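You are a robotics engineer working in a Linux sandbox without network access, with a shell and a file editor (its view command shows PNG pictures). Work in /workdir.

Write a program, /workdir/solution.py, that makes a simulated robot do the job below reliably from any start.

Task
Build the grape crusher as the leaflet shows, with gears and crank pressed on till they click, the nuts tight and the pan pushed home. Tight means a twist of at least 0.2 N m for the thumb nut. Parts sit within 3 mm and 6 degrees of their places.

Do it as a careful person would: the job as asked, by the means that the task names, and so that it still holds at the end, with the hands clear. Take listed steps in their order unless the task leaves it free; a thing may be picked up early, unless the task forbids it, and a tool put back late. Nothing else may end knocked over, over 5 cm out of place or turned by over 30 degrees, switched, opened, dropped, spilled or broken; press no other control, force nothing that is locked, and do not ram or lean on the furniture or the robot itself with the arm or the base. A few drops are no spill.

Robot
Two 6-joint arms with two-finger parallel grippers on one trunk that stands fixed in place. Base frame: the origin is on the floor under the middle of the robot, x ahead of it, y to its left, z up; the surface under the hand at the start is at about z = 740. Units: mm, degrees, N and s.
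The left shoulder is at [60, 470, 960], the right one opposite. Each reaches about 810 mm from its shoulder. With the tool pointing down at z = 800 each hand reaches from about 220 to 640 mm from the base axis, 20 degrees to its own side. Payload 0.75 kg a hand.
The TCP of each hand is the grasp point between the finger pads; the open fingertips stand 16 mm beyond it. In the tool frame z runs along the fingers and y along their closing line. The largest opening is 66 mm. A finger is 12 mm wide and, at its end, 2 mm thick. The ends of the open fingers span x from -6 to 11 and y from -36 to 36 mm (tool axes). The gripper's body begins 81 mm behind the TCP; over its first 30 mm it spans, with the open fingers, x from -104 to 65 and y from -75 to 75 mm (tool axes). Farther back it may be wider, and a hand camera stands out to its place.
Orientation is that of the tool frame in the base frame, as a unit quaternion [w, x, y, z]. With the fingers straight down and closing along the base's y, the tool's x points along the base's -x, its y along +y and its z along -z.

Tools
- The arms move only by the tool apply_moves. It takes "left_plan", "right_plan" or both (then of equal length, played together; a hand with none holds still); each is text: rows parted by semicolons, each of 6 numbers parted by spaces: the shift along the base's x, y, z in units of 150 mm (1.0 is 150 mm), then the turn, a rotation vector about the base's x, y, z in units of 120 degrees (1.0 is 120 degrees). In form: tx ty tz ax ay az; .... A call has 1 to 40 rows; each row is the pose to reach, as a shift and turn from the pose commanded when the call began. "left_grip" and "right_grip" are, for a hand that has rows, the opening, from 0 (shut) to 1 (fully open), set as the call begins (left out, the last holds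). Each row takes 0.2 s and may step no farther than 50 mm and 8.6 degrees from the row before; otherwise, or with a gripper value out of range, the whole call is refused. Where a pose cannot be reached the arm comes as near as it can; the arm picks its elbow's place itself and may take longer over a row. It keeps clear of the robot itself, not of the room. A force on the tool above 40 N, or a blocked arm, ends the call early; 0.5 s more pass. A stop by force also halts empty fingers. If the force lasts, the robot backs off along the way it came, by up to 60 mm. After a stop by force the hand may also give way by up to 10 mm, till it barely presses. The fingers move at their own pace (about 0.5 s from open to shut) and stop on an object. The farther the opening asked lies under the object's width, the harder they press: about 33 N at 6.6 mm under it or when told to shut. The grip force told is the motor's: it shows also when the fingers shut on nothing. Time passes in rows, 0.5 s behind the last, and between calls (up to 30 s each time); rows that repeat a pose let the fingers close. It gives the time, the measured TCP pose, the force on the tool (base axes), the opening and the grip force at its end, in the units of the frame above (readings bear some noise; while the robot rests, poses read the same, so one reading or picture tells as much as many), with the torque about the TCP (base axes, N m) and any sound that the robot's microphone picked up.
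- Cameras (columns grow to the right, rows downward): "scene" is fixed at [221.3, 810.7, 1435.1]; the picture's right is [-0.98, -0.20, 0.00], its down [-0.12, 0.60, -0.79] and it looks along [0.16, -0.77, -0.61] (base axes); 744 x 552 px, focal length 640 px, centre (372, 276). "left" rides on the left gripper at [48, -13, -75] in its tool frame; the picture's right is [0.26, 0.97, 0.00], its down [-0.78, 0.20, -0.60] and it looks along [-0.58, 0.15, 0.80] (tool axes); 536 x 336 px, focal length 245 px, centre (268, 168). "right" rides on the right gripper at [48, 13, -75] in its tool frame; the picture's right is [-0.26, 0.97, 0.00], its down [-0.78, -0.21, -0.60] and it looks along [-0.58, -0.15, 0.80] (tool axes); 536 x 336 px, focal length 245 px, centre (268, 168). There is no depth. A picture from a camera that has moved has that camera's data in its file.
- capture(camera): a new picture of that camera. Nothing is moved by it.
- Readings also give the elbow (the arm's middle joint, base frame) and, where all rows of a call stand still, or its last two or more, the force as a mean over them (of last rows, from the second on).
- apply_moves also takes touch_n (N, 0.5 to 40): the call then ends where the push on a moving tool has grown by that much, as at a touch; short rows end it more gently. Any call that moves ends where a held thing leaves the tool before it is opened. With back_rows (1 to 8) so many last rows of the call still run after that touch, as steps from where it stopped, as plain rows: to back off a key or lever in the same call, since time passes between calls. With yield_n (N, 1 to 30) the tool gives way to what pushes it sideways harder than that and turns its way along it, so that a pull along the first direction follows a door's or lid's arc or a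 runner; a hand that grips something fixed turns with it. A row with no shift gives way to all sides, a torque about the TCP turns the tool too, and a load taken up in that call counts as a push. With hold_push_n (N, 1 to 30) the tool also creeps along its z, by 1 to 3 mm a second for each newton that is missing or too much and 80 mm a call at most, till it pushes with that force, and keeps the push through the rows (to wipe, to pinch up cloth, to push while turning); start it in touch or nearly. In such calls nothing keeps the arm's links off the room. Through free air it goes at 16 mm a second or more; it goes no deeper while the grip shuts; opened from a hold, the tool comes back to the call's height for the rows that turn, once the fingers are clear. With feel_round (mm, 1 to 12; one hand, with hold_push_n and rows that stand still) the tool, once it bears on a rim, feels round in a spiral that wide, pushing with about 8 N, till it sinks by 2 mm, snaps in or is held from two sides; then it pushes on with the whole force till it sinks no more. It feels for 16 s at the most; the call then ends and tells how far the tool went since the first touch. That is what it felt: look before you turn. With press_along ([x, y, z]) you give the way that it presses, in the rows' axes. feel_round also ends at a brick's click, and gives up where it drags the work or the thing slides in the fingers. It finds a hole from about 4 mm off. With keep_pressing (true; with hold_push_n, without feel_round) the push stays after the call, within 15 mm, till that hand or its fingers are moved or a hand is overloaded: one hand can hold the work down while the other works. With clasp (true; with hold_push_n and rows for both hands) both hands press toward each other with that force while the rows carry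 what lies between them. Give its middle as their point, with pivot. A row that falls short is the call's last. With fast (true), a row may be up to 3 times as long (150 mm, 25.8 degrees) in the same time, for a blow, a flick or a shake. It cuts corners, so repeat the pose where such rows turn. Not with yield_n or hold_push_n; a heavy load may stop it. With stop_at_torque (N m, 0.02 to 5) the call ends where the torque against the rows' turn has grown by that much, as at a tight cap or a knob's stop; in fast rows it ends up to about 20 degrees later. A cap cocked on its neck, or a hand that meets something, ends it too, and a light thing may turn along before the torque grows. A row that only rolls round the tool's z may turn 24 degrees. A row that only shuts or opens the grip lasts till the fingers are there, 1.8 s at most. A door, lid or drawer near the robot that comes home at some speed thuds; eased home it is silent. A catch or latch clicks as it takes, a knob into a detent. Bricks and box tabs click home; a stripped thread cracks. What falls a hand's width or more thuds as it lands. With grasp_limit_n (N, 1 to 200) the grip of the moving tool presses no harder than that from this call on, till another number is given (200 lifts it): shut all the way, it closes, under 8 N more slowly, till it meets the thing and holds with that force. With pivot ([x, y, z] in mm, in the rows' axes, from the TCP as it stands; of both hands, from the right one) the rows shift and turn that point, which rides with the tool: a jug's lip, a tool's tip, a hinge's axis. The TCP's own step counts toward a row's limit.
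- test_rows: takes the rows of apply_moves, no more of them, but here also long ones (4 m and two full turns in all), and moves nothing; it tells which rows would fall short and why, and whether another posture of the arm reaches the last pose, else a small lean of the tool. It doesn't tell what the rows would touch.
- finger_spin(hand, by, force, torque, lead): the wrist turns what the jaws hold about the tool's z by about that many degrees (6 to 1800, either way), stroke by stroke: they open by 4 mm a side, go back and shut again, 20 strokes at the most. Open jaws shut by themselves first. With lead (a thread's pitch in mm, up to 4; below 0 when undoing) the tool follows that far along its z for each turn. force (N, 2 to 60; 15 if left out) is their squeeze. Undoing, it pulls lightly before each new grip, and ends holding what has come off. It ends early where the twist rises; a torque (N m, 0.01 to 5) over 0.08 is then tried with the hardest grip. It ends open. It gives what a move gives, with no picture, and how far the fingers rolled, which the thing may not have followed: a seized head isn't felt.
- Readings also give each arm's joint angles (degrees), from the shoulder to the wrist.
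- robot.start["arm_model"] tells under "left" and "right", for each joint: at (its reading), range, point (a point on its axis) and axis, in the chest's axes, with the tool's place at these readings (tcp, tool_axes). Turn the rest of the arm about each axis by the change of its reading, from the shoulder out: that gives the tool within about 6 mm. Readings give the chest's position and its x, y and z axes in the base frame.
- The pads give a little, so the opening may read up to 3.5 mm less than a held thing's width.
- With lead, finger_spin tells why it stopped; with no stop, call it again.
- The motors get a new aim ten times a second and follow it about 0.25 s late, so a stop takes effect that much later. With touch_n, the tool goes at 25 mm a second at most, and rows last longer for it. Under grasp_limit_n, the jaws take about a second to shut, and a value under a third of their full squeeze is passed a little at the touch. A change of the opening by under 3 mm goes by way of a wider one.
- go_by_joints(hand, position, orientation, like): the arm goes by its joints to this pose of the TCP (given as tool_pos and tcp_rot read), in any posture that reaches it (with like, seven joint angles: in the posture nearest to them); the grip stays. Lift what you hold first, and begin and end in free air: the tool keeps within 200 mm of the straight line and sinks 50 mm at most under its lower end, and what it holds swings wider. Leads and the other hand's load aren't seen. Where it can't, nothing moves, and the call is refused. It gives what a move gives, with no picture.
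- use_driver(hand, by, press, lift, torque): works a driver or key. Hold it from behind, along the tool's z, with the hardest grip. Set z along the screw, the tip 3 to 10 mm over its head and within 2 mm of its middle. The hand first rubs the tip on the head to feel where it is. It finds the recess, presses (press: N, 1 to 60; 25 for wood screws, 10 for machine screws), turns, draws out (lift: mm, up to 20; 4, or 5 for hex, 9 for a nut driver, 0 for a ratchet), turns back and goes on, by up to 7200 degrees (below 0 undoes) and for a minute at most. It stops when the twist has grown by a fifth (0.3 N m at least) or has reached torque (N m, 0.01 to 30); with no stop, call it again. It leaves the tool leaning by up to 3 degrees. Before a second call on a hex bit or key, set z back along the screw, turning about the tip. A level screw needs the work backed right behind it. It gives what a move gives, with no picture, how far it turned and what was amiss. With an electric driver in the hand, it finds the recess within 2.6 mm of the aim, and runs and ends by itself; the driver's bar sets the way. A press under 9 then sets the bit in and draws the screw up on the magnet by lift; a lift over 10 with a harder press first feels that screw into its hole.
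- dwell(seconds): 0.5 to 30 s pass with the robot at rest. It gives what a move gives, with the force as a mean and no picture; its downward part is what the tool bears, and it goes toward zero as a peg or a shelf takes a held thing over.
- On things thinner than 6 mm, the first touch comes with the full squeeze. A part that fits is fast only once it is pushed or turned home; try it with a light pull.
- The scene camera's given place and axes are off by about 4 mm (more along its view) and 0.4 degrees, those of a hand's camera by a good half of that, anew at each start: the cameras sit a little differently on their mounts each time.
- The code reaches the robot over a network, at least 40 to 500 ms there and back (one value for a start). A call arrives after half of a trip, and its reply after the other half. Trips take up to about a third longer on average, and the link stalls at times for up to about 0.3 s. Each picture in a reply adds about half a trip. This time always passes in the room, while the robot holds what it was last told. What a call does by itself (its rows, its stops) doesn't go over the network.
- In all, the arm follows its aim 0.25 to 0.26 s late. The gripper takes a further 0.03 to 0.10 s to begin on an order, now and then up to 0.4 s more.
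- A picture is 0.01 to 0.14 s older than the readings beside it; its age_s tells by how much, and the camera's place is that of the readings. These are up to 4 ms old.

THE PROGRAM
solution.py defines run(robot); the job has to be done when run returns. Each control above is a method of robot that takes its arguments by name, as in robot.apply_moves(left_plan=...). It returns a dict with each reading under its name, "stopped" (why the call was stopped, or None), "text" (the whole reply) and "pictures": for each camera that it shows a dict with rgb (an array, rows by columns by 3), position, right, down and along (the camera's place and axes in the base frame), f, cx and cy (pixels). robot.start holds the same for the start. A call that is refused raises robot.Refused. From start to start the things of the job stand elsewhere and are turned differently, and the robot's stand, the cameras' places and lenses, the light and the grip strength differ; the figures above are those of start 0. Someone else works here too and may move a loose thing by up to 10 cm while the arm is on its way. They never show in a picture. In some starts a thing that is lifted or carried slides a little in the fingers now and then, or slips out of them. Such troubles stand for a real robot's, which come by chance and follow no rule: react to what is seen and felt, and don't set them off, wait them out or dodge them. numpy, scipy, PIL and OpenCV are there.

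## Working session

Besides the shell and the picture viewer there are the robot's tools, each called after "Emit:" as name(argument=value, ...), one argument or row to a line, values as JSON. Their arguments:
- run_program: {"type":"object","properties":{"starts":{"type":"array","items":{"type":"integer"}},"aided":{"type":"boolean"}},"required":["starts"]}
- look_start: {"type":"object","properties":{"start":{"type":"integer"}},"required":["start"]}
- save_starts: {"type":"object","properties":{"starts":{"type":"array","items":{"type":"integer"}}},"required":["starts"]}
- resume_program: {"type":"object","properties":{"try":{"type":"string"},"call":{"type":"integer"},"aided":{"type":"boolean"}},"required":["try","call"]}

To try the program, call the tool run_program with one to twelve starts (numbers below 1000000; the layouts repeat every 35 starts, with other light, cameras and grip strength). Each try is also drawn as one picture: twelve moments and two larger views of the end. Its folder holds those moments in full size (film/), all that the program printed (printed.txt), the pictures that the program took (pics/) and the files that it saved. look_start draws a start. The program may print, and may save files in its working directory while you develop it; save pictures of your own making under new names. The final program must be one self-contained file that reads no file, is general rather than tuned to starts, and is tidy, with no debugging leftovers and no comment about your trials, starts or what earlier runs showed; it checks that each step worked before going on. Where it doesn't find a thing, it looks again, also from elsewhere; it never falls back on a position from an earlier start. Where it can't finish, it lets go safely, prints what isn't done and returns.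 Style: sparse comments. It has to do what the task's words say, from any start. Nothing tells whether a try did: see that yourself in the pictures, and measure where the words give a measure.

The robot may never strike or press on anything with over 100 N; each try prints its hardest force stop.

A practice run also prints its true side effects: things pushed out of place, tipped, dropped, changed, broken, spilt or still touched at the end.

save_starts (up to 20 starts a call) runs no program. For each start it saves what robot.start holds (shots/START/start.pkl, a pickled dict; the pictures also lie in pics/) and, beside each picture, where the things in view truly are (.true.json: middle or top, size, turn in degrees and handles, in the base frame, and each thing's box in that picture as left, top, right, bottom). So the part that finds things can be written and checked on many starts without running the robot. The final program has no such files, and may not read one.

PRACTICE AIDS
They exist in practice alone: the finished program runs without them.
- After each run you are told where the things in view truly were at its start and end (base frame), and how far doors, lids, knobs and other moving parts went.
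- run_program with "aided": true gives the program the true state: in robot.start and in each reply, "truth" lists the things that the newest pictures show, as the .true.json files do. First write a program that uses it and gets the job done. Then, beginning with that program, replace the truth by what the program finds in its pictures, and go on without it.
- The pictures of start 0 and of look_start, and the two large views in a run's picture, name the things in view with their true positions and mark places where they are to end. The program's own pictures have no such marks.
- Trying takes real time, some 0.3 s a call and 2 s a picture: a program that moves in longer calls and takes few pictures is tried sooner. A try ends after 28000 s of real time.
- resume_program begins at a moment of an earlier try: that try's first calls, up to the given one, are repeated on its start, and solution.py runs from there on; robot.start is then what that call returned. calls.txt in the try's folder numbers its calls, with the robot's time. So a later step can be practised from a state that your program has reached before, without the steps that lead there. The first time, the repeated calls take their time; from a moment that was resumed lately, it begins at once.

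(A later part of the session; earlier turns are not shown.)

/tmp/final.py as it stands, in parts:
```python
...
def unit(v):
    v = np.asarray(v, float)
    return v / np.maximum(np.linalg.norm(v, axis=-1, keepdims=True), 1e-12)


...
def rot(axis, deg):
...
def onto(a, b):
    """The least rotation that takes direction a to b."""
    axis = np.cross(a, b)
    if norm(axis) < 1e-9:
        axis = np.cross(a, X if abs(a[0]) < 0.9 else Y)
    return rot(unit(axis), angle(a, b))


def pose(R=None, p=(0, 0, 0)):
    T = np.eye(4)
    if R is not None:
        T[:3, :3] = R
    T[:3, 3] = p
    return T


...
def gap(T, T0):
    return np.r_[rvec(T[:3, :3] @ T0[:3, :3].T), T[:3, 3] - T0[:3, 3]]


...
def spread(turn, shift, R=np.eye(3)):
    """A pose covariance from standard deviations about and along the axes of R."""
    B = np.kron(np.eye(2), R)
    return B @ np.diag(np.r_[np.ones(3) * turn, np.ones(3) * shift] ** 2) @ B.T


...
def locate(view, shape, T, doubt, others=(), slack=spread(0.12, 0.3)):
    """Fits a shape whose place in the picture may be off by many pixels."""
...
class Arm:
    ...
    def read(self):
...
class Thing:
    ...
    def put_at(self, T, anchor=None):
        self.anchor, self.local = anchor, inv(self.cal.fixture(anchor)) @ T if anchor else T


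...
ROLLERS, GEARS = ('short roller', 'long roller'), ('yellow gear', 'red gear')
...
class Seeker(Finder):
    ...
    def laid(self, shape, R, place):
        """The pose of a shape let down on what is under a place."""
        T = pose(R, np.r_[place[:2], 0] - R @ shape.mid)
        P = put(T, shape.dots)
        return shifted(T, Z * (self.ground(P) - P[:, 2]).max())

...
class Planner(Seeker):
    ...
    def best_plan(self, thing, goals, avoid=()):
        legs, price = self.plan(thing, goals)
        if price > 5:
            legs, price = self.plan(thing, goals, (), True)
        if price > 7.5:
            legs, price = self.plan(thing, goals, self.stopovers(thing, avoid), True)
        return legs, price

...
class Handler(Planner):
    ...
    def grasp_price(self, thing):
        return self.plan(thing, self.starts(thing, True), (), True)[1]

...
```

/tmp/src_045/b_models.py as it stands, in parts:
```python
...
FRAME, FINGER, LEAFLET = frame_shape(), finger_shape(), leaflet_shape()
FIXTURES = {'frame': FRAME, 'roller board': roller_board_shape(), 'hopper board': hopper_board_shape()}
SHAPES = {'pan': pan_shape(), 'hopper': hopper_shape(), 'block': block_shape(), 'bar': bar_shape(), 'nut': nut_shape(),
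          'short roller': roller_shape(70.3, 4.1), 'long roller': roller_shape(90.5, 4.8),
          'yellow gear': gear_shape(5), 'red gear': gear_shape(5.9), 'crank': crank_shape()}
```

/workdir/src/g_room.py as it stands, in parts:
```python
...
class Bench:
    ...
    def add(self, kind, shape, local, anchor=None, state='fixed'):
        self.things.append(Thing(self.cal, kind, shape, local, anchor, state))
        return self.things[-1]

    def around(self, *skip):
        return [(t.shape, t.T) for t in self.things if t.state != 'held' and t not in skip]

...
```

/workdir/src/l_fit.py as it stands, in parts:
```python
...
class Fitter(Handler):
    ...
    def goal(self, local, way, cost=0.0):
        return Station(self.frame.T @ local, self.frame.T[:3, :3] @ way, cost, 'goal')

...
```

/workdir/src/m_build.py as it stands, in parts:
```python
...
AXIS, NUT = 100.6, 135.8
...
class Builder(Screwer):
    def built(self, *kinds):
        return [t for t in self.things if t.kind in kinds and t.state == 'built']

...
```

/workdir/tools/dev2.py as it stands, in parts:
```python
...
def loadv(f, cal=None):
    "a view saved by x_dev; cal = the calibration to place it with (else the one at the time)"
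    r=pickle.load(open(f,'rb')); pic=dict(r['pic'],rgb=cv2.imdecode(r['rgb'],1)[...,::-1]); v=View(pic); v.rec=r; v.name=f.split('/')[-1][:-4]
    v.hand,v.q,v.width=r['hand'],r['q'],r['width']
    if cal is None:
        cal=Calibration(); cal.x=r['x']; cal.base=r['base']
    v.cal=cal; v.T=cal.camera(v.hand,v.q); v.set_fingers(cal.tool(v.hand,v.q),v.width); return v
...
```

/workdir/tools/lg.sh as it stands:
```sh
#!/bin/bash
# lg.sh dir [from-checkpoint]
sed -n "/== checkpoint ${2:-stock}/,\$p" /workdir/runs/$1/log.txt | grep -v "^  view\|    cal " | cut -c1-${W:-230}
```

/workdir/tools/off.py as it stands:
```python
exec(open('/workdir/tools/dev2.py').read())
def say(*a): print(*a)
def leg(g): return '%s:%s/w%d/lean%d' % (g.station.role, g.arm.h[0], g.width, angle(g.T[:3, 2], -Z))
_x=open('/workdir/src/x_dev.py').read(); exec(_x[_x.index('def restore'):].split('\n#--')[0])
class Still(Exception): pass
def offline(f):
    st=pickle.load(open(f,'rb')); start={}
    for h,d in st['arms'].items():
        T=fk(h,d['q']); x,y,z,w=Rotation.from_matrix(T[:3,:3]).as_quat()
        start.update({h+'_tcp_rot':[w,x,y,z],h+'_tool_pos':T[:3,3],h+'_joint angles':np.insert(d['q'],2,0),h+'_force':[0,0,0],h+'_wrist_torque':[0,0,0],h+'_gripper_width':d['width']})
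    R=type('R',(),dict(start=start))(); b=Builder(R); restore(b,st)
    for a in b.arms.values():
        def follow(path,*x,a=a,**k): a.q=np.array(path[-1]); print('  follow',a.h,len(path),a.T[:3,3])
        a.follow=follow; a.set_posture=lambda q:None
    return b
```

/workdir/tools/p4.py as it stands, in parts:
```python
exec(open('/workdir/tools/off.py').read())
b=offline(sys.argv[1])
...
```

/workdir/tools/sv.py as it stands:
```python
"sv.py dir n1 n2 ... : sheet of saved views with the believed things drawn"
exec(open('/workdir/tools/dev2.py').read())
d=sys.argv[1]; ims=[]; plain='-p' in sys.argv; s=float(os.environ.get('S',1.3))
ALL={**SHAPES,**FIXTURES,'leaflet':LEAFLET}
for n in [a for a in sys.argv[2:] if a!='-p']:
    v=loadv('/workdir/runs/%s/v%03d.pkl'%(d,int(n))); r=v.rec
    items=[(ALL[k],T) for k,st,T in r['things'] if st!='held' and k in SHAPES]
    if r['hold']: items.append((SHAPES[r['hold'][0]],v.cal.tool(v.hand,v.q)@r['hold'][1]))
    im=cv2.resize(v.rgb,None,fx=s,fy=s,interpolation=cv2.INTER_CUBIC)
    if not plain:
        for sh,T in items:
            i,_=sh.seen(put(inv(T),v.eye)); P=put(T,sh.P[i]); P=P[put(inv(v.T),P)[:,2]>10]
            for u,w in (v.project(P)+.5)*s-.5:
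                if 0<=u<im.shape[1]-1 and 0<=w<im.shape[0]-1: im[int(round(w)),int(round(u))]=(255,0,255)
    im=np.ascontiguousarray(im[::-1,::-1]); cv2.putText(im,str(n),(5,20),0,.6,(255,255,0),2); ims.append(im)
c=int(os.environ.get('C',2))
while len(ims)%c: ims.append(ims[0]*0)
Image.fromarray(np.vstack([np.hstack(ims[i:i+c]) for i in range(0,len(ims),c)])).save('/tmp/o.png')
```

```bash
cd /workdir && W=170 tools/lg.sh 047_start146 nut4 | head -40; cat src/j_plan.py; S=1.3 C=2 python tools/sv.py 047_start237 147 148 149 -p; sed -n 455,475p runs/047_start237/log.txt | cut -c1-200
```

```text
== checkpoint nut4 call 1028 t 2154.50
    frame now [530.61 -99.05 740.  ] 0.14 2
  best_plan crank loose [463.37 107.64 820.5 ] 3.78 [('start:r/w21/l45', 'goal:r/w21/l39')] 
  close_on crank width 19.50 of 21.20 miss [0.15 0.1  0.92] 
    off peg 25.54 0.77 [-0.23 -0.64 -0.71]
  best_plan crank held [463.16 106.9  819.87] 0.97 [('start:r/w21/l45', 'goal:r/w21/l39')] 
    hold crank sup 0.86 size 169 change [-0.45  6.85  0.95  0.36 -0.1   1.32] width 19.50
    peck from [-0.08 -0.07  0.16 -9.62  0.22  0.2 ] aside [ 0.  0. -0.]
    peck to [ 0.51  0.28 -1.03] left -0.51 seen [-0.18 -0.25 -0.07  0.67  0.11 -0.73] [-4.  -3.7 -1.4] T[-109, -32, 85] y-81 t80
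    slide 0 9.71 [-8.9 -5.5  2.7] T[-107, -31, 84] y-81 t81
    slide 7 9.51 [-2.5 -0.8  0.3] T[-106, -29, 84] y-83 t82
    slide -7 9.79 [-4.8 -3.2  1.4] T[-107, -34, 86] y-80 t81
    slide 13 9.51 [-3.2 -0.3  3.1] T[-106, -27, 82] y-84 t82
    slide -13 12.77 [-2.2 -4.3 -1.3] T[-109, -36, 88] y-79 t81
    slide 4 12.72 [-1.9 -1.8 -1.1] T[-109, -31, 85] y-83 t82
    slide -4 15.45 [-2.3 -0.4  1.8] T[-112, -32, 86] y-81 t81
    push (5, 0, -1.2) [ -3.74   0.24  -0.01 -10.94  -1.55  -0.89] [-2.4  0.6 -0.4] 0
    push (8, 0, -2) [-3.63  0.39 -0.29 -9.42 -1.66 -1.19] [-8.6 -1.   0.8] 0
    push (8, -4, 0) [-3.27  0.7  -0.69 -8.63 -2.28 -1.03] [-9.7  4.   0.7] 0
    push (8, 4, -2) [-2.77  0.9  -0.45 -8.12  1.08 -1.38] [-9.1 -5.6  1.1] 0
TROUBLE crank the crank does not go on its shaft
  regain done t 2223.50 
    frame now [530.53 -99.33 740.  ] 0.54 2
  best_plan crank held [463.13 106.92 819.87] 8.88 [('start:r/w21/l39', 'table:r/w21/l53'), ('table:r/w21/l13', 'goal:r/w21/l69')] 
    hold crank sup 0.89 size 107 change [ 0.75 -5.25 -0.37 -1.58 -0.24  1.4 ] width 19.80
  set_down done t 2259.50 
  best_plan crank loose [ 363.29 -121.39  747.99] 2.66 [('start:r/w21/l14', 'goal:r/w21/l70')] 
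  close_on crank width 19.70 of 21.20 miss [-1.28  0.96 -0.32] 
  best_plan crank held [ 363.   -122.47  747.41] 3.95 [('start:r/w21/l16', 'goal:r/w21/l71')] 
    peck from [ -0.54  -0.15   0.26 -10.07   0.24  -0.09] aside [ 0.  0. -0.]
    peck to [ 2.28  0.27 -0.17] left -2.28 seen [-0.19 -0.31 -0.12  2.11  0.64 -0.26] [-2.2 -2.6  1.8] T[-102, -27, 80] y-90 t90
    slide 0 6.53 [-2.  -1.3 -1.6] T[-99, -27, 80] y-90 t89
    slide 7 5.27 [-1.1 -0.2 -0.8] T[-97, -25, 80] y-90 t89
    slide -7 4.27 [ 0.2  0.  -0.8] T[-96, -30, 80] y-89 t89
  TEXT 1116 heard: snap
    push (5, 0, -1.2) [-6.85  0.29  0.17 -1.07 -0.56 -0.17] [-4.5 -1.9  1.4] 1
    found crank 0.84 436 [ 2.22 -0.5   0.31 -1.12 -0.73 -0.34]
== checkpoint crank call 1120 t 2296.80
    found yellow gear 0.77 726 [-6.36  0.1   0.9  -1.11  0.57  0.09]
    found red gear 0.70 605 [ 6.4   0.09 -2.05 -0.21 -0.75  0.25]


# ---------------------------------------------------------------- grasps, and plans that chain them

STAND_OFF = 42.0
LANDMARKS = lattice([-56, 50], [-90, -45, 0, 45, 90], [10, 60, 115])


def fan(point, closing, approach, leans, depth, width, cost=0.0):
    """Grasps that close along one line, leaning about it, with the fingertips this far beyond a point."""
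    grasps = []
    for lean, y in itertools.product(leans, (closing, -closing)):
        z = rot(closing, lean) @ approach
        R = np.array([np.cross(y, z), y, z]).T
        grasps.append((pose(R, point + z * depth - R @ TIP), width, cost))
    return grasps


def grasps_of(kind):
    o = np.zeros(3)
    if kind == 'block':
        high = sum((fan([x, 0, 5 * math.sin(math.radians(a)) - 0.8], Y, -Z, [a], 0, 27.8, c) for a in range(24, 61, 6) for x, c in ((-7, 1), (-3.5, 1.6))), [])
        shallow = fan(o, X, -Z, range(42, 67, 4), -2.5, 18, 3) + fan(o, Y, -Z, range(42, 67, 4), -2, 27.8, 4)
        return (fan(o, X, -Z, range(0, 181, 6), 4.5, 18) + fan(o, Y, -Z, range(0, 181, 10), 5, 27.8, 1.0)
                + high + shallow + fan(9.5 * Y, Z, X, range(0, 360, 15), 5, 16.6, 1.5))
    if kind == 'nut':
        upturned = (fan((5 - math.cos(math.radians(a)) - 6 * math.sin(math.radians(a))) * Z, Y, Z, [a], 1, 25.8, 1.5) for a in range(27, 64, 6))
        return sum(upturned, fan(2.5 * Z, Y, -Z, range(0, 181, 9), 4, 25.8))
    if kind == 'bar':
        spots = [(y * Y + 4.75 * Z, abs(y) / 50) for y in (0, 20, -20, 44, -44, 60, -60)]
        return sum((fan(p, X, -Z, range(0, 66, 6), 4.5, 14, c) + fan(p, X, Z, range(0, 61, 15), 2.3, 14, c)
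                    + fan(p, Z, X, range(-60, 61, 15), 4, 8.5, c) for p, c in spots), fan([0, 21, -6.5], Y, Z, range(-60, 61, 10), 2, 19.3, 3))
    if kind.endswith('roller'):
        return sum((fan(x * X, Y, -Z, range(-50, 21, 10), 5, 39.2, abs(x) / 20) for x in (0, -12)), [])
    if kind.endswith('gear'):
        ways = -1.2 * X, rot(X, 15) @ Y, rot(X, 15) @ -Z
        return [(G, w, c + 2 * (1 - G[0, 2])) for G, w, c in fan(*ways, range(-90, 1, 10), 3, 45.4) + fan(*ways, range(-80, -59, 5), 0, 45.4, 1)]
    if kind == 'crank':
        grasps = fan(o, Y, -Z, range(-80, 1, 10), 5, 21.2) + fan(o, Y, -Z, range(-60, 1, 20), 1.5, 21.2, 2)
        return [(pose(rot(X, a)) @ G, w, c + (a / 70) ** 2) for a in range(-48, 49, 12) for G, w, c in grasps]
    if kind == 'pan':
        walls = (fan([-48.8, y, z], X, -Z, range(-50, 51, 10), 7, 2) for y, z in ((-24, 12), (0, 16.5), (24, 12)))
        return sum(walls, fan(-62 * X, Y, -Z, range(-70, -9, 10), 4, 16, 3.5))
    return (fan([0, 41, 36], unit([0, 46.1, -8.9]), -unit([0, 8.9, 46.1]), range(-60, 61, 10), 7, 1.7)
            + fan([44.1, 0, 36], unit([46.1, 0, -6.2]), -unit([6.2, 0, 46.1]), range(-60, 61, 10), 7, 1.7))


def spins(kind):
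    """The turns that leave a part as it is."""
    axis, step = {'nut': (Z, 15), 'pan': (Z, 360), 'crank': (Z, 360), 'short roller': (X, 6), 'long roller': (X, 6),
                  'yellow gear': (X, 30), 'red gear': (X, 30)}.get(kind, (Z, 180))
    return np.array([pose(rot(axis, a)) for a in range(0, 360, step)])


def usable(kind, G, width):
    """Whether a grasp leaves the rest of the hand clear of the part."""
    finger, body = HANDS['left']
    shape = SHAPES[kind]
    return apart(body, G, shape, np.eye(4), 9) > 8 and min(apart(finger, G @ L, shape, np.eye(4), 2) for L in jaws(width + 6)) > 1.5


class Station:
    """A pose at which a part may be taken or left; way leads out of it. A twisted grasp turns the part as it shuts."""

    def __init__(self, T, way, cost=0.0, role='table', twist=(0, 0, 0)):
        self.T, self.way, self.cost, self.role, self.twist = T, np.asarray(way, float), cost, role, np.asarray(twist, float)

    def tools(self, grasps, spins):
        T = self.T @ spins @ grasps[:, None]
        if self.twist.any():
            tips = T[..., :3, :3] @ TIP + T[..., :3, 3]
            T[..., :3, :3] = rmat(self.twist) @ T[..., :3, :3]
            T[..., :3, 3] = tips - T[..., :3, :3] @ TIP
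        return T


class Grasp:
    """The tool's pose at a station, and the pose of the part between its shut fingers."""

    def __init__(self, arm, T, width, station, part):
        self.arm, self.T, self.width, self.station, self.part = arm, T, width, station, part
        self.spare = 5 if station.role == 'goal' else 7 + 0.25 * norm(station.twist)


class Planner(Seeker):
    """Finds how to take a part and get it to a goal, setting it down or handing it over on the way if need be."""

    grasp_lists = {}

    def free_spots(self, thing, avoid=()):
        """Level places with room round them for a part, well spread."""
        size = max(thing.shape.radius * 0.75, 30)
        P = lattice(np.arange(-200, 160, 20), np.arange(-560, 500, 20), [0]) + self.frame.T[:3, 3]
        rims = np.array([self.ground(P + d) for d in ring(2, 0, min(thing.shape.radius, 62) + 6, 12)])
        P[:, 2] = rims[0] + 12
        others = [(t.shape, t.T) for t in self.things if t is not thing and t.state != 'held' and not t.kind.endswith('board')]
        posts = [(np.vstack(t.shape.solids[1:]), t.T) for t in self.things if t.kind.endswith('board')]
        room = np.min([shape.depth(put(inv(T), P)) for shape, T in others + list(avoid)], 0)
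        for V, T in posts:
            room = np.minimum(room, np.linalg.norm(put(T, V)[:, None, :2] - P[:, :2], axis=2).min(0))
        reach = np.min([np.linalg.norm(P - shoulder(h), axis=1) for h in SIDE], 0)
        room = np.minimum(room, P[:, 1] - self.wall - 70)
        keep = (np.ptp(rims, axis=0) == 0) & (room > size + 8) & (reach < 680) & (reach > 370) & (P[:, 0] - self.frame.T[0, 3] > EDGE + 25 + size)
        P, score, spots = P[keep], np.minimum(room[keep], size + 40) - 0.06 * np.linalg.norm(P[keep] - self.frame.T[:3, 3] + 130 * X, axis=1), []
        while len(P) and len(spots) < 14:
            spots.append(P[score.argmax()])
            far = np.linalg.norm(P - spots[-1], axis=1) > 55
            P, score = P[far], score[far]
        return spots

    def stopovers(self, thing, avoid=()):
        sides = enumerate(SIDES_UP[thing.kind][:{'block': 4, 'nut': 3}.get(thing.kind, 1)])
        stations = [Station(self.laid(thing.shape, rot(Z, a) @ onto(up, Z), p), 25 * Z, 1.5 * (n > 0) + norm(p - thing.T[:3, 3]) / 400)
                    for (n, (up, period)), p in itertools.product(sides, self.free_spots(thing, avoid)) for a in range(0, period, 30 if n else 15)]
        if thing.kind == 'bar':
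            stations += [Station(pose(rot(Z, a) @ rot(X, b) @ rot(Y, c), [400, 0, 1010]), 0 * Z, 1.5, 'air')
                         for a in range(0, 180, 30) for b in (-40, 0, 40, 90) for c in range(0, 360, 30)]
        return stations

    def reach_costs(self, h, T, way, stand_off=STAND_OFF):
        """A quick price for tool poses, from the arm's posture and the table alone."""
        cost = np.full(T.shape[:-2], np.inf)
        body = HANDS[h][1]
        ok = (T[..., 2, 2] < 0.3) & (T[..., 2, :3] @ body.V[::3].T + T[..., 2, 3:] > TABLE + 8).all(-1)
        T = T[ok]
        back, out = T.copy(), T.copy()
        back[:, :3, 3] -= T[:, :3, 2] * stand_off
        out[:, :3, 3] += way
        q = [self.cal.roughly(h, U) for U in (T, back, out)]
        swing = np.maximum(np.abs(q[1] - q[0]).max(1), np.abs(q[2] - q[0]).max(1))
        lean = 0.8 * (1 + T[:, 2, 2]) + 4 * np.minimum(T[:, 2, 0], 0) ** 2
        lean += 2 * np.maximum(1 - (q[0][:, 4] - 10) / 30, 0) ** 2 + self.distaste(h, T)
        cost[ok] = np.nan_to_num(strain(q[0]) + 0.5 * np.maximum(strain(q[1]), strain(q[2])) + (swing / 30) ** 4 + lean, nan=np.inf, posinf=np.inf)
        return cost

    def blindness(self, h, T):
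        """A price for tool poses whose camera sees little of the frame."""
        C = T @ self.cal.mount(h)
        Q = (put(self.frame.T, LANDMARKS) - C[..., None, :3, 3]) @ C[..., :3, :3]
        seen = (np.abs(Q[..., 0]) < Q[..., 2]) & (Q[..., 1] > -0.62 * Q[..., 2]) & (Q[..., 1] < 0.25 * Q[..., 2])
        return 3 * np.maximum(1 - seen.sum(-1) / 4, 0) ** 2

    def crowding(self, thing, grasp, others, least):
        """The price of how little room a grasp leaves at a station."""
        h, T, way, wide = grasp.arm.h, grasp.T, grasp.station.way, grasp.width + grasp.spare
        room, price = self.room(h, T, wide, others), 0
        if room > least and grasp.station.twist.any():
            room = min(room, self.room(h, T, wide + 4, [(thing.shape, thing.T)]) + 1)
            price = 4 * (apart_all(thing.shape, shifted(grasp.part, 3 * Z), others, 6) < -1)
        if room > least:
            near = min(self.room(h, shifted(T, -T[:3, 2] * d), wide, others) for d in (12, 26, STAND_OFF))
            room = min(room, near, *(self.room(h, shifted(T, way * share), grasp.width, others) for share in (0.5, 1)))
        if room > least and grasp.station.role == 'table':
            room = min(room, self.gap_to(thing.shape, shifted(grasp.part, 6 * Z), others, 6) * 2 - 3)
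        return price + 1.5 * (1 - room / 8) ** 2 + 1.5 * max(2.2 - room, 0) if room > least else np.inf

    def starts(self, thing, twisted):
        """Where a part is, and the twists that a grasp may have against it."""
        twists = [0 * Z]
        if twisted and thing.state == 'loose' and not thing.anchor and thing.kind in ('block', 'bar', 'nut'):
            leans = [thing.T[:3, 1] * a for a in (0, -10, 10, -20, 20)] if thing.kind == 'bar' else [0 * Z]
            twists = [rvec(rot(Z, a) @ rmat(lean)) for a in (0, -12, 12, -24, 24, -33, 33, -41, 41, -48, 48) for lean in leans]
        return [Station(thing.T, thing.way, (norm(t) / 12) ** 2, 'start', t) for t in twists]

    def plan(self, thing, goals, stopovers=(), twisted=False):
        """The cheapest chain of grasps from where a part is to a goal, as (take, leave) pairs, and its price."""
        kind, arms = thing.kind, list(self.arms.values())
        if kind not in self.grasp_lists:
            self.grasp_lists[kind] = [g for g in grasps_of(kind) if usable(kind, *g[:2])]
        classes = [(arm, *g) for arm in arms for g in self.grasp_lists[kind]]
        holder = next((a for a in arms if a.held is thing), None)
        if holder:
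            classes.append((holder, inv(holder.hold), holder.span, 0.0))
        starts = self.starts(thing, twisted)
        stations, S = starts + list(goals) + list(stopovers), spins(kind)
        G, widths, hands = np.array([c[1] for c in classes]), np.array([c[2] for c in classes]), np.array([c[0].h for c in classes])
        table = np.empty((len(stations), len(classes), len(S)), np.float32)
        for (m, station), h in itertools.product(enumerate(stations), SIDE):
            T = station.tools(G[hands == h], S)
            table[m, hands == h] = self.reach_costs(h, T, station.way) + station.cost / 2
            table[m, hands == h] += 30 * (norm(station.twist) > 30) * (widths[hands == h, None] > 19)
            if station.role == 'goal':
                table[m, hands == h] += self.blindness(h, at(*station.way) @ T)
        table += np.array([c[3] for c in classes])[:, None] / 2
        if holder:
            table[0], table[0, -1] = np.inf, 0
            table[1:1 + len(goals), -1] += 10 * holder.worn
        air = np.array([s.role == 'air' for s in stations])
        others, checked = self.around(thing), {(0, len(classes) - 1, 0)} if holder else set()
        costs, other_hand = table.min(2), hands[:, None] != np.array(list(SIDE))
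        for _ in range(4000):
            chain, price = cheapest(costs, len(starts), len(starts) + len(goals), air, other_hand, len(classes) - 1 if holder else None)
            if not chain:
                break
            steps, sound = [], True
            for m, k in chain:
                n = int(table[m, k].argmin())
                T = stations[m].tools(G[k:k + 1], S[n:n + 1])[0, 0]
                steps.append(Grasp(classes[k][0], T, classes[k][2], stations[m], T @ inv(G[k])))
                if sound and (m, k, n) not in checked:
                    checked.add((m, k, n))
                    extra = self.crowding(thing, steps[-1], others, -1 if holder and k == len(classes) - 1 else 0.7)
                    table[m, k, n] += extra
                    costs[m, k], sound = table[m, k].min(), extra < 0.25
            for i in range(1, len(steps) - 1, 2):
                give, take = steps[i:i + 2]
                if sound and give.station.role == 'air' and not self.can_pass(give, take):
                    costs[chain[i + 1]], sound = np.inf, False
            if sound:
                return list(zip(steps[::2], steps[1::2])), price
        return None, np.inf

    def best_plan(self, thing, goals, avoid=()):
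        legs, price = self.plan(thing, goals)
        if price > 5:
            legs, price = self.plan(thing, goals, (), True)
        if price > 7.5:
            legs, price = self.plan(thing, goals, self.stopovers(thing, avoid), True)
        return legs, price

    def can_pass(self, give, take):
        giver = self.hand_parts(give.arm.h, give.T, give.width + 12)
        return (norm(give.T[:3, 3] - take.T[:3, 3]) > 38 and angle(give.T[:3, 2], take.T[:3, 2]) > 70
                and min(self.room(take.arm.h, shifted(take.T, -take.T[:3, 2] * d), take.width + 14, giver, 14) for d in (0, STAND_OFF)) > 12)


def cheapest(costs, starts, first, air, other_hand, held):
    """The best chain of (station, grasp), by up to four grasps. The stations are starts, goals and, from first on, stopovers.

    In the air a part can only pass from one hand to the other."""
    values, moves = [costs[starts:first].min(0)], []
    for _ in range(3 if len(costs) > first else 0):
        onward = costs[first:] + values[-1]
        if held is not None:
            onward[:, held] = np.inf
        by_hand = np.stack([np.where(air[first:, None] & ~other_hand[:, j], np.inf, onward) for j in (0, 1)])
        then, rest = by_hand.argmin(2), by_hand.min(2)
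        mine = other_hand[:, 0].astype(int)
        total = costs[first:] + rest[mine].T + 3.0
        via = total.argmin(0)
        moves.append((first + via, then[mine, via]))
        values.append(total.min(0))
    totals = costs[:starts].min(0) + np.array(values)
    legs, k = np.unravel_index(totals.argmin(), totals.shape)
    price, chain = float(totals[legs, k]), [(costs[:starts, k].argmin(), k)]
    if not np.isfinite(price):
        return None, price
    for via, then in moves[:legs][::-1]:
        chain += [(via[k], k), (via[k], then[k])]
        k = then[k]
    return chain + [(starts + costs[starts:first, k].argmin(), k)], price
  view 145 right t 953.80 call 442
    cal frame sup 0.77 size 1128 strain 0.21 [-0.03  0.02 -0.09 -0.63 -0.39  0.1 ]
    cal roller board sup 0.83 size 935 strain 0.05 [-0.01 -0.01  0.01  0.06 -0.02 -0.04]
    cal hopper board sup 0.82 size 234 strain 0.11 [ 0.03  0.    0.02 -0.01  0.05 -0.01]
  view 146 right t 957.30 call 444
    cal frame sup 0.83 size 1478 strain 0.64 [ 0.05 -0.01  0.07  0.07  0.3  -0.05]
    cal roller board sup 0.91 size 304 strain 0.01 [ 0.   -0.   -0.01  0.01  0.05  0.  ]
    cal hopper board sup 0.82 size 338 strain 0.03 [-0.02  0.01  0.    0.01  0.04 -0.01]
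    frame now [530.37  -0.08 740.  ] -0.27 2
  view 147 right t 960.90 call 446
    cal roller board sup 0.85 size 262 strain 0.05 [-0.01  0.01  0.01 -0.03  0.05  0.02]
  view 148 right t 963.90 call 448
    cal roller board sup 0.86 size 883 strain 0.13 [-0.04  0.02 -0.01 -0.   -0.01 -0.04]
  inspect ('bar',) [ 677.77 -174.28  756.28] -> bar [ 677.87 -173.86  756.7 ] [ 0.02 -0.18  0.98] 0.64 0.83 clue 1.00 
  best_plan bar loose [ 677.87 -173.86  756.7 ] 3.46 [('start:r/w14/l24/tw19', 'goal:r/w14/l23')] 
  view 149 right t 969.10 call 450
    cal roller board sup 0.87 size 457 strain 0.04 [-0.01 -0.01 -0.   -0.02  0.04  0.03]
TROUBLE bar2 a bar has moved
GAVE UP bar2
RSS 224 cpu 222.54
```

View /tmp/o.png

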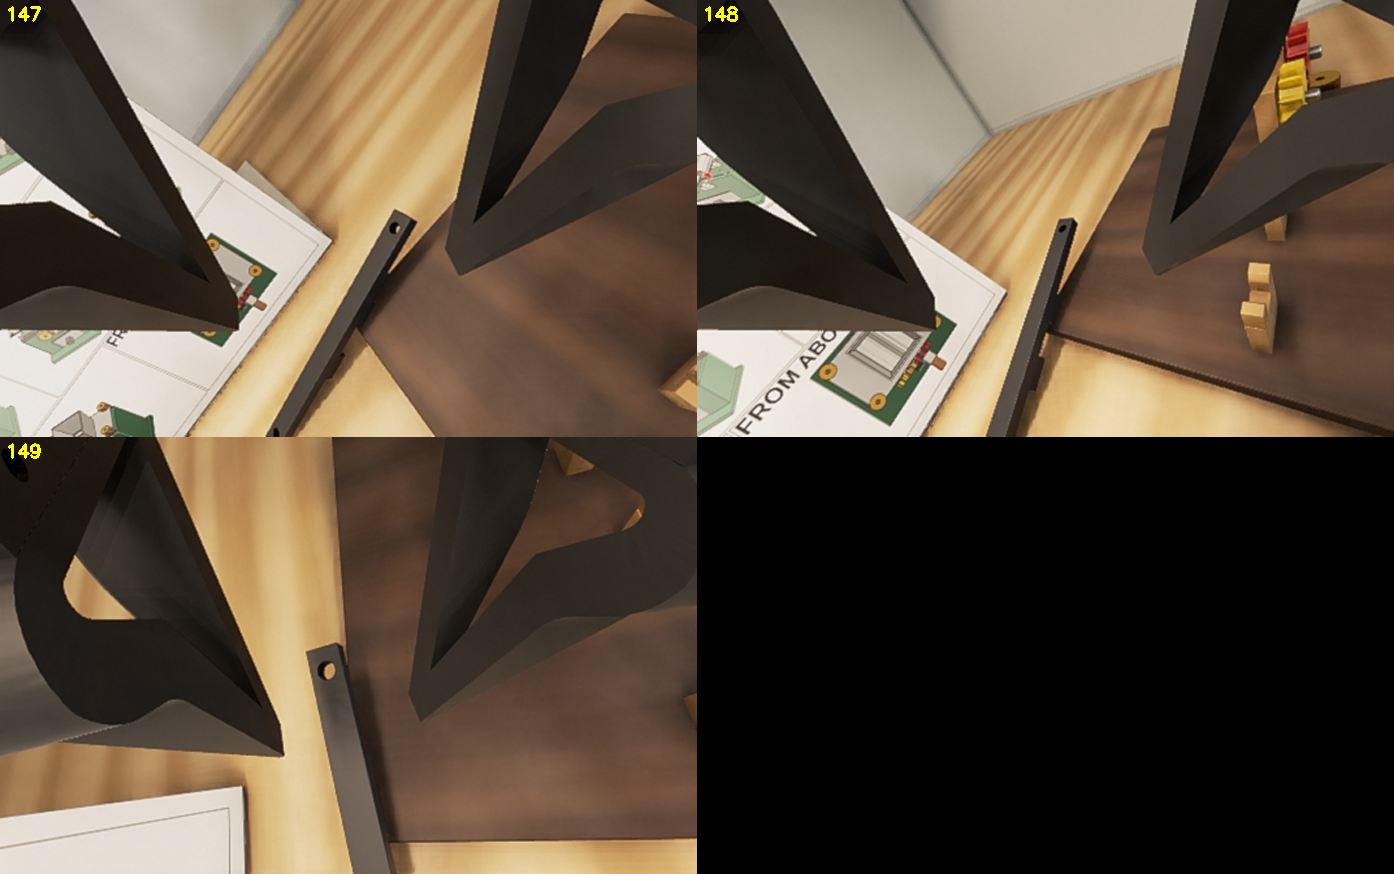

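```bash
cd /workdir && cat > /tmp/e20.py <<'E'
exec(open('/workdir/tools/off.py').read())
d='/workdir/runs/047_start237'
b=offline(d+'/ck_bar1.pkl')
for n in (149,143,137):
  try:
    v=loadv(d+'/v%03d.pkl'%n)
    b.cal=v.cal; b.things=[]
    for k,s,T in v.rec['things']:
        t=b.add(k,{**SHAPES,**FIXTURES,'leaflet':LEAFLET}[k],T)
        if k=='bar' and T[2,3]<800: bar=b.things[-1]
    for doubt in (1.5,3):
        fit=locate(v,bar.shape,bar.T,spread(doubt,doubt),b.around(bar))
        print(n,doubt,fit.support,fit.size,fit.strain,gap(fit.T,bar.T), bar.T[:3,3], bar.T[:3,2])
  except Exception as e: print(n,repr(e))
E
python /tmp/e20.py; S=2 C=2 python tools/sv.py 047_start237 147 149; grep -n "SIDES_UP" -A6 src/b_models.py src/g_room.py src/i_loose.py | head -70; grep -n "def locate" -A16 src/*.py; grep -n "def inspect" -A40 src/i_loose.py; grep -n "GEAR\b\|def gear\|gear" src/b_models.py
```

```text
149 1.5 0.8392321756689296 680.499375096149 37.28180718147741 [ 0.33 -7.61  0.8   2.26 -2.51 -3.72] [ 677.87 -173.86  756.7 ] [-0.02  0.18  0.98]
149 3 0.9087052084379095 684.4092495618194 21.27514242831604 [ -0.48 -11.79   1.7    3.14  -3.17  -5.43] [ 677.87 -173.86  756.7 ] [-0.02  0.18  0.98]
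143 1.5 0.8328688949635382 631.6144694501904 1.143297616748414 [-0.38 -0.89 -0.07  0.99 -0.56 -0.58] [ 678.08 -174.57  755.63] [0.01 0.19 0.98]
143 3 0.8325002457092658 631.5850872384569 1.2058129472088686 [-1.03 -1.4  -0.53  1.99 -1.   -1.62] [ 678.08 -174.57  755.63] [0.01 0.19 0.98]
137 1.5 0.7692474221958845 681.9107764940832 0.8153741869252767 [-0.14  0.11 -0.33  0.81 -0.25 -0.99] [ 677.37 -174.2   756.31] [-0.01  0.18  0.98]
137 3 0.8426627610998411 680.793900525146 28.61284992500782 [  2.38 -13.16   3.09   4.78   1.36  -6.67] [ 677.37 -174.2   756.31] [-0.01  0.18  0.98]
src/i_loose.py:9:SIDES_UP = {'hopper': [(Z, 180)], 'pan': [(Z, 360)], 'bar': [(Z, 180), (-Z, 180), (X, 360)],
src/i_loose.py-10-            'block': [(Z, 180), (-Z, 180), (X, 360), (Y, 360)], 'nut': [(Z, 1), (-Z, 1), (X, 360), (unit([-5, 0, 6.4]), 360)],
src/i_loose.py-11-            'crank': [(unit([-9, 0, 1]), 360), (unit([0, 25, 1]), 360), (unit([0, -25, 1]), 360)],
src/i_loose.py-12-            **dict.fromkeys(ROLLERS, [(Z, 360)]), **dict.fromkeys(GEARS, [(-X, 30), (unit([0, 0.268, 1]), 360)])}
src/i_loose.py-13-OUTLINE = {**dict.fromkeys(SHAPES, 400), 'hopper': 1000, 'pan': 650, 'bar': 820, 'block': 190, 'nut': 140, 'crank': 260}
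src/i_loose.py-14-FOOT = {'hopper': ((57, 90), 30), 'pan': ((50, 45), 30), 'bar': ((7, 88), 14), 'nut': ((11, 11), 18), 'crank': ((16, 16), 30),
src/i_loose.py-15-        **dict.fromkeys(ROLLERS, ((40, 20), 20)), **dict.fromkeys(GEARS, ((17, 17), 24))}
--
src/i_loose.py:89:        for up, period in SIDES_UP[kind]:
src/i_loose.py-90-            headings = np.arange(0, period, 15 if shape.radius < 30 else 6)
src/i_loose.py-91-            if yaws is not None:
src/i_loose.py-92-                headings = [yaws + a + b for a in range(0, period, 180) for b in (-3, 0, 3)]
src/i_loose.py-93-            guesses += [self.laid(shape, rot(Z, a) @ onto(up, Z), place) for a in headings]
src/i_loose.py-94-        fit = self.best(kind, views, guesses, reach, others, keep)
src/i_loose.py-95-        level = np.ptp(self.ground(fit.T[:3, 3] + ring(2, 0, shape.radius + 4))) == 0
src/e_calib.py:108:def locate(view, shape, T, doubt, others=(), slack=spread(0.12, 0.3)):
src/e_calib.py-109-    """Fits a shape whose place in the picture may be off by many pixels."""
src/e_calib.py-110-    to = put(T, shape.mid) - view.eye
src/e_calib.py-111-    lever = np.hstack([np.cross(np.eye(3), put(T, shape.mid) - T[:3, 3]).T * math.pi / 180, np.eye(3)])
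src/e_calib.py-112-    across = view.T[:3, :2].T @ lever
src/e_calib.py-113-    wide = math.sqrt(np.linalg.eigvalsh(across @ doubt @ across.T)[-1]) * view.f / norm(to)
src/e_calib.py-114-    roll = math.sqrt(unit(to) @ doubt[:3, :3] @ unit(to))
src/e_calib.py-115-    if wide < 1.6 and roll < 0.8:
src/e_calib.py-116-        return Fit(shape, [view], T, doubt, others=others, slack=slack)
src/e_calib.py-117-    n = int(min(wide + 2, 25))
src/e_calib.py-118-    sight, guesses, shifts = Sight(view, shape, T, others), [], lattice(*[np.arange(-n, n + 1) * 3] * 2)
src/e_calib.py-119-    for a in np.arange(-round(roll), round(roll) + 1) * 2.5:
src/e_calib.py-120-        U = about(view.eye, rot(unit(to), a)) @ T
src/e_calib.py-121-        score = sight.scores(U, shifts, 3)
src/e_calib.py-122-        ray = view.rays(view.project(put(T, shape.mid)) + shifts[score.argmax()])
src/e_calib.py-123-        guesses.append((score.max(), about(view.eye, onto(to, ray)) @ U))
src/e_calib.py-124-    guesses.sort(key=lambda g: -g[0])
141:    def inspect(self, kinds, T, thing=None):
142-        """Takes two close looks at a place and fits the part that lies there, if one does."""
143-        shape, views = SHAPES[kinds[0]], []
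144-        middle = put(T, shape.mid)
145-        for _ in range(2):
146-            views.append(self.look_at(middle, NEAR[kinds[0]], None, views, [thing], 60, min(shape.radius, 45)))
147-        self.refresh(*views)
148-        reach = max(12 if shape.radius < 30 else 36 if 'bar' in kinds else 24, thing.leeway + 6 if thing else 0)
149-        fit = max((self.lying(k, views, middle, self.around(thing), reach) for k in kinds), key=lambda f: f.merit)
150-        if (fit.merit < 0.5 or fit.clue < 0.25) and fit.support > 0.5:
151-            views.append(self.look_at(put(fit.T, shape.mid), NEAR[kinds[0]], None, views, [thing], 45, min(shape.radius, 45)))
152-            fit = max((self.lying(k, views, put(fit.T, shape.mid), self.around(thing), reach) for k in kinds), key=lambda f: f.merit)
153-        return fit if fit.merit > (0.3 if fit.kind == 'bar' else 0.42) and fit.support > 0.55 else None
154-
155-    def missing(self, kinds):
156-        return [k for k in kinds for _ in range(COUNT[k] - sum(t.kind == k for t in self.things))]
157-
158-    def gather(self, views):
159-        """Adds the missing parts that these views show; a doubtful one gets a closer look."""
160-        def known(fit):
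161-            return any(t.kind in COUNT and norm(t.T[:3, 3] - fit.T[:3, 3]) < 16 for t in self.things if t.state != 'held')
162-
163-        for kinds in ALIKE:
164-            for fit in self.spot(kinds, views, 2 * len(self.missing(kinds)) + 4) if self.missing(kinds) else ():
165-                if self.missing(kinds) and fit.merit > 0.1 and not known(fit):
166-                    if fit.merit < 0.5 or fit.kind not in self.missing(kinds):
167-                        fit = self.inspect(kinds, fit.T)
168-                    if fit and fit.kind in self.missing(kinds) and not known(fit):
169-                        self.add(fit.kind, SHAPES[fit.kind], fit.T, None, 'loose')
170-
171-    def recover(self, place):
172-        """Looks for missing parts round a place, then all over the table."""
173-        place, views = np.r_[place[:2], TABLE + 10], []
174-        for attempt in range(5):
175-            if not self.missing(COUNT):
176-                return
177-            if attempt < 3:
178-                views.append(self.look_at(place, 330, None, views, (), 68, 70))
179-            self.gather(views if attempt < 3 else self.survey([]))
180-        if self.missing(COUNT):
181-            self.vain_searches += 1
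80:def gear_shape(bore):
102:          'yellow gear': gear_shape(5), 'red gear': gear_shape(5.9), 'crank': crank_shape()}
```

View /tmp/o.png

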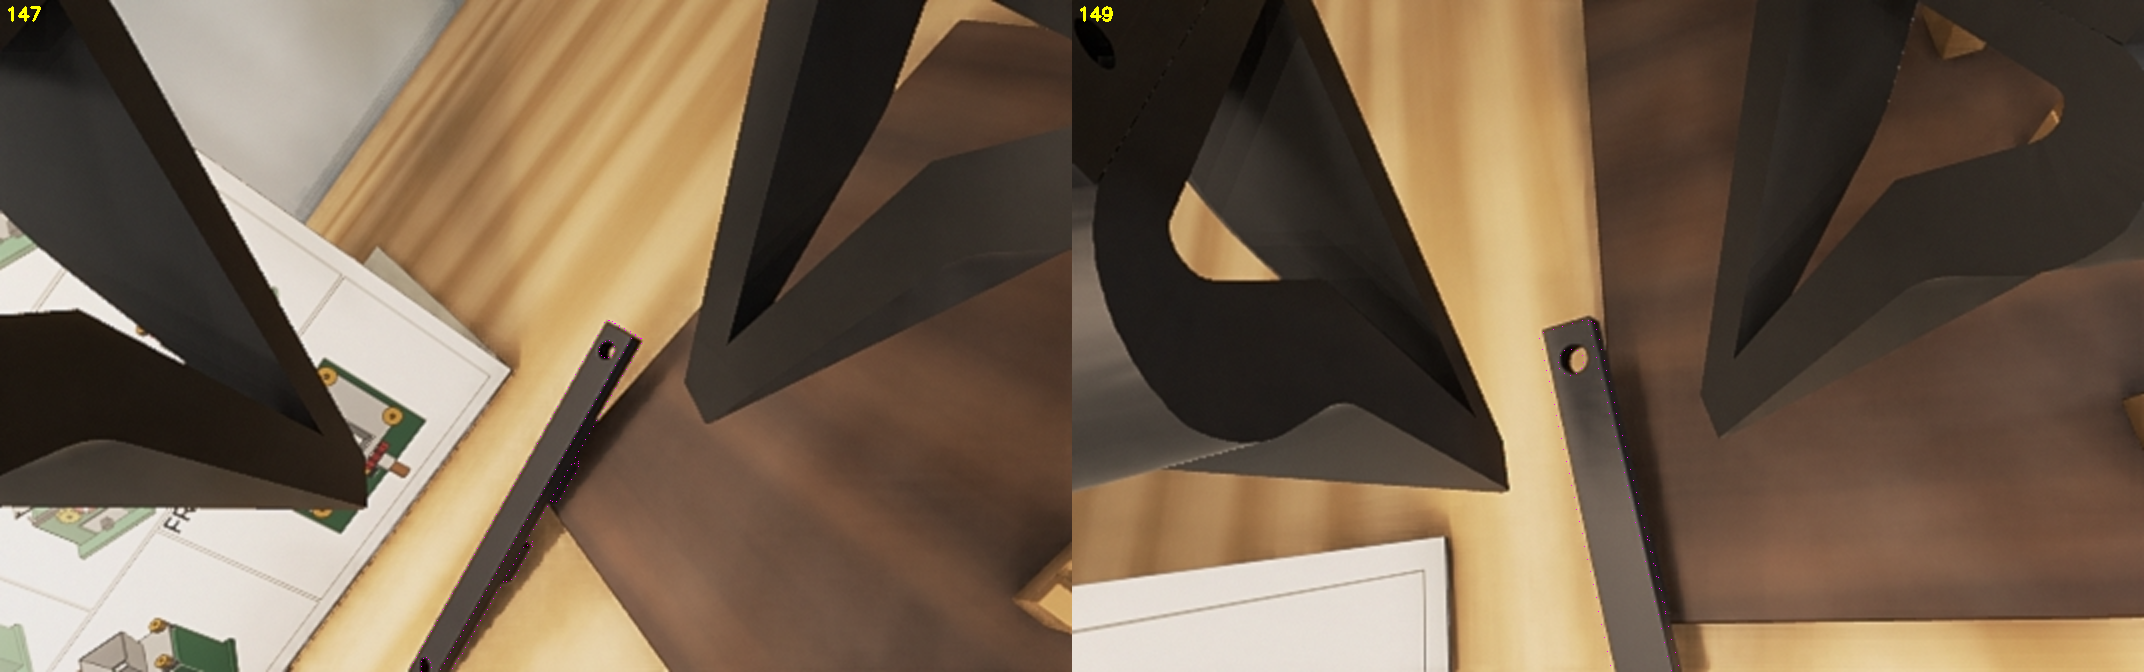

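```bash
cd /workdir; sed -n '/checkpoint yellow/,/set_down done/p' runs/047_start142/log.txt | grep -v "cal \|frame \[" | cut -c1-190; cat > /tmp/e21.py <<'E'
exec(open('/workdir/tools/off.py').read())
d='/workdir/runs/047_start142'
b=offline(d+'/ck_yellow.pkl')
v=loadv(sorted(glob.glob(d+'/v*.pkl'))[-1])
gear=next(t for t in b.things if t.kind=='red gear')
T=next(T for k,s,T in v.rec['things'] if k=='red gear'); print(T)
phases = [15 - math.degrees(math.atan2(t.local[2, 1], t.local[1, 1])) for t in b.built(*GEARS)]
goals=[b.goal(pose(rot(X, a), [-65.7, -21, AXIS]), -(37.2) * X) for a in phases]
print(phases)
def show(tag):
    legs,p=b.best_plan(gear,goals); print(tag,p,[(leg(a),leg(c)) for a,c in legs or []], 'grasp', b.grasp_price(gear))
show('board')
gear.put_at(T); gear.way=25*Z; show('table')
for yaw in (0,90,180,270):
    gear.put_at(b.laid(gear.shape, rot(Z,yaw)@onto(unit([0,0.268,1]),Z), np.array([320,-200,750.]))); show('rim %d'%yaw)
for p in ([320,-200,750.],[320,70,750.]):
  for up in (-X,X):
    gear.put_at(b.laid(gear.shape, onto(up,Z), np.array(p))); show('flat %s'%up)
E
time python /tmp/e21.py; sed -n 76,100p src/b_models.py
```

```text
== checkpoint yellow call 395 t 694.00
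  best_plan red gear loose [ 454.36 -443.23  795.3 ] 4.17 [('start:r/w45/l48', 'goal:r/w45/l67')] 
  view 110 right t 709.10 call 399
  close_on red gear width 44.70 of 45.40 miss [ 0.78  0.77 -0.58] 
  view 111 right t 717.60 call 405
    off peg 25.61 0.74 [-0.08 -0.46  0.46]
  best_plan red gear held [ 454.53 -443.45  794.98] 3.89 [('start:r/w45/l24', 'goal:r/w45/l67')] 
  view 112 right t 725.90 call 407
  view 113 right t 727.80 call 409
    peck from [-0.19  0.   -0.35 -8.63 -0.49 -0.84] aside [ 0.  0. -0.]
  view 114 right t 736.40 call 417
    peck to [-5.18  1.25  0.21] left 5.18 seen [-0.3   0.45  0.19 -5.49 -0.31 -0.12] [-4.1 -2.7  1.8] T[-95, -21, 100] y-90 t90
    peck from [ 0.24  0.17 -0.33 -8.99 -0.2   0.38] aside [ 0.  0. -0.]
    rub from 6.66 to [ 2.85 -4.02  1.68] [-2.   0.2  0.1] T[-86, -24, 102] y-91 t90
  view 115 right t 751.60 call 424
    peck to [ 2.84 -4.05  1.63] left -2.84 seen [-0.04  0.24 -1.52  3.34 -2.85  1.72] [-2.   0.2  0.1] T[-86, -25, 102] y-91 t90
    slide 0 17.09 [-1.  -1.  -2.4] T[-83, -22, 101] y-92 t89
    slide 7 17.11 [1.1 1.  1.1] T[-83, -22, 101] y-90 t90
    slide -7 18.32 [-0.1 -0.3 -2.6] T[-84, -22, 102] y-90 t90
    slide 13 15.36 [-1.1 -1.9 -1.3] T[-81, -22, 100] y-90 t90
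    slide -13 16.61 [-0.4  0.1 -1.7] T[-82, -22, 102] y-90 t91
    slide 4 8.88 [-13.9 -12.7   7.2] T[-75, -21, 100] y-88 t91
    slide -4 10.84 [-0.2 -2.  -3.9] T[-77, -21, 101] y-90 t90
    push (5, 0, -1.2) [-3.92  0.17  0.   -9.25 -0.28 -0.09] [-7.9 -2.9  3.6] 0
    push (8, 0, -2) [-3.92 -0.1   0.21 -8.87 -0.23 -0.42] [-11.9  -3.1   4.8] 0
    push (8, -4, 0) [-3.93 -0.14  0.34 -8.75 -0.62 -0.54] [-14.1   0.5   2.7] 0
    push (8, 4, -2) [-3.96 -0.27  0.52 -8.79 -0.19 -0.42] [-9.8 -3.3  2.6] 0
TROUBLE red the red gear does not go on its shaft
  view 116 right t 795.00 call 451
  regain done t 797.40 
  view 117 left t 811.80 call 456
  view 118 left t 816.20 call 458
    frame now [479.1  -47.98 740.  ] 0.22 2
  best_plan red gear held [ 454.56 -443.47  794.98] inf [] 
  view 119 right t 831.20 call 461
  view 120 right t 837.60 call 466
  set_down done t 837.60 
[[  0.35   0.88  -0.32 312.5 ]
 [ -0.94   0.33  -0.12  76.27]
 [  0.     0.34   0.94 761.17]
 [  0.     0.     0.     1.  ]]
[50.568512909577386]
board 4.1730804443359375 [('start:r/w45/lean48', 'goal:r/w45/lean67')] grasp 1.7387151718139648
table inf [] grasp 2.0082757472991943
rim 0 4.171619892120361 [('start:r/w45/lean35', 'goal:r/w45/lean67')] grasp 2.00565767288208
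rim 90 4.900806903839111 [('start:r/w45/lean20', 'goal:r/w45/lean67')] grasp 2.009232759475708
rim 180 3.827238082885742 [('start:r/w45/lean20', 'goal:r/w45/lean67')] grasp 1.220734715461731
rim 270 3.827188491821289 [('start:r/w45/lean20', 'goal:r/w45/lean67')] grasp 1.0963340997695923
flat [-1. -0. -0.] inf [] grasp 0.8318326473236084
flat [1. 0. 0.] inf [] grasp inf
flat [-1. -0. -0.] inf [] grasp 0.001913942745886743
flat [1. 0. 0.] inf [] grasp inf
    shape.length[np.abs(shape.P[:, 1]) > 75] *= 2.5
    return shape


def gear_shape(bore):
    tooth = prism([(16.8, 2.9), (21, 1.7), (23.4, 0.8), (23.4, -0.8), (21, -1.7), (16.8, -2.9)], 0, -5.35, 5.35)
    S = [cyl(0, np.zeros(3), 17.8, -5.35, 5.35)] + [tooth @ rot(X, 30 * k).T for k in range(12)]
    return Shape(S, 2.5, [(ring(0, s * 5.35 * X, bore, 16), s * X) for s in (-1, 1)])


def crank_shape():
    knob = np.vstack([cyl(0, Z * -46.3, 8.7, -30.2, -8.8, 16), cyl(0, Z * -46.3, 7, -35.2, -2.8, 16)])
    S = [cyl(0, np.zeros(3), 10.6, -9.2, 9.2), box(-2.8, 4.8, -6.6, 6.6, -51.2, 0), knob]
    return Shape(S, 2, [(ring(0, s * 9.2 * X, 6, 16), s * X) for s in (-1, 1)])


def nut_shape():
    o = np.zeros(3)
    return Shape([cyl(2, o, 12.9, -3, 8), cyl(2, o, 6.5, -8, -3, 16)], 2, [(ring(2, s * 8 * Z, 3, 12), s * Z) for s in (-1, 1)])


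STUDS = list(itertools.product((50, -50), (80, -80)))
FRAME, FINGER, LEAFLET = frame_shape(), finger_shape(), leaflet_shape()
FIXTURES = {'frame': FRAME, 'roller board': roller_board_shape(), 'hopper board': hopper_board_shape()}
SHAPES = {'pan': pan_shape(), 'hopper': hopper_shape(), 'block': block_shape(), 'bar': bar_shape(), 'nut': nut_shape(),
real	0m22.472s
user	0m22.636s
sys	0m0.086s
```

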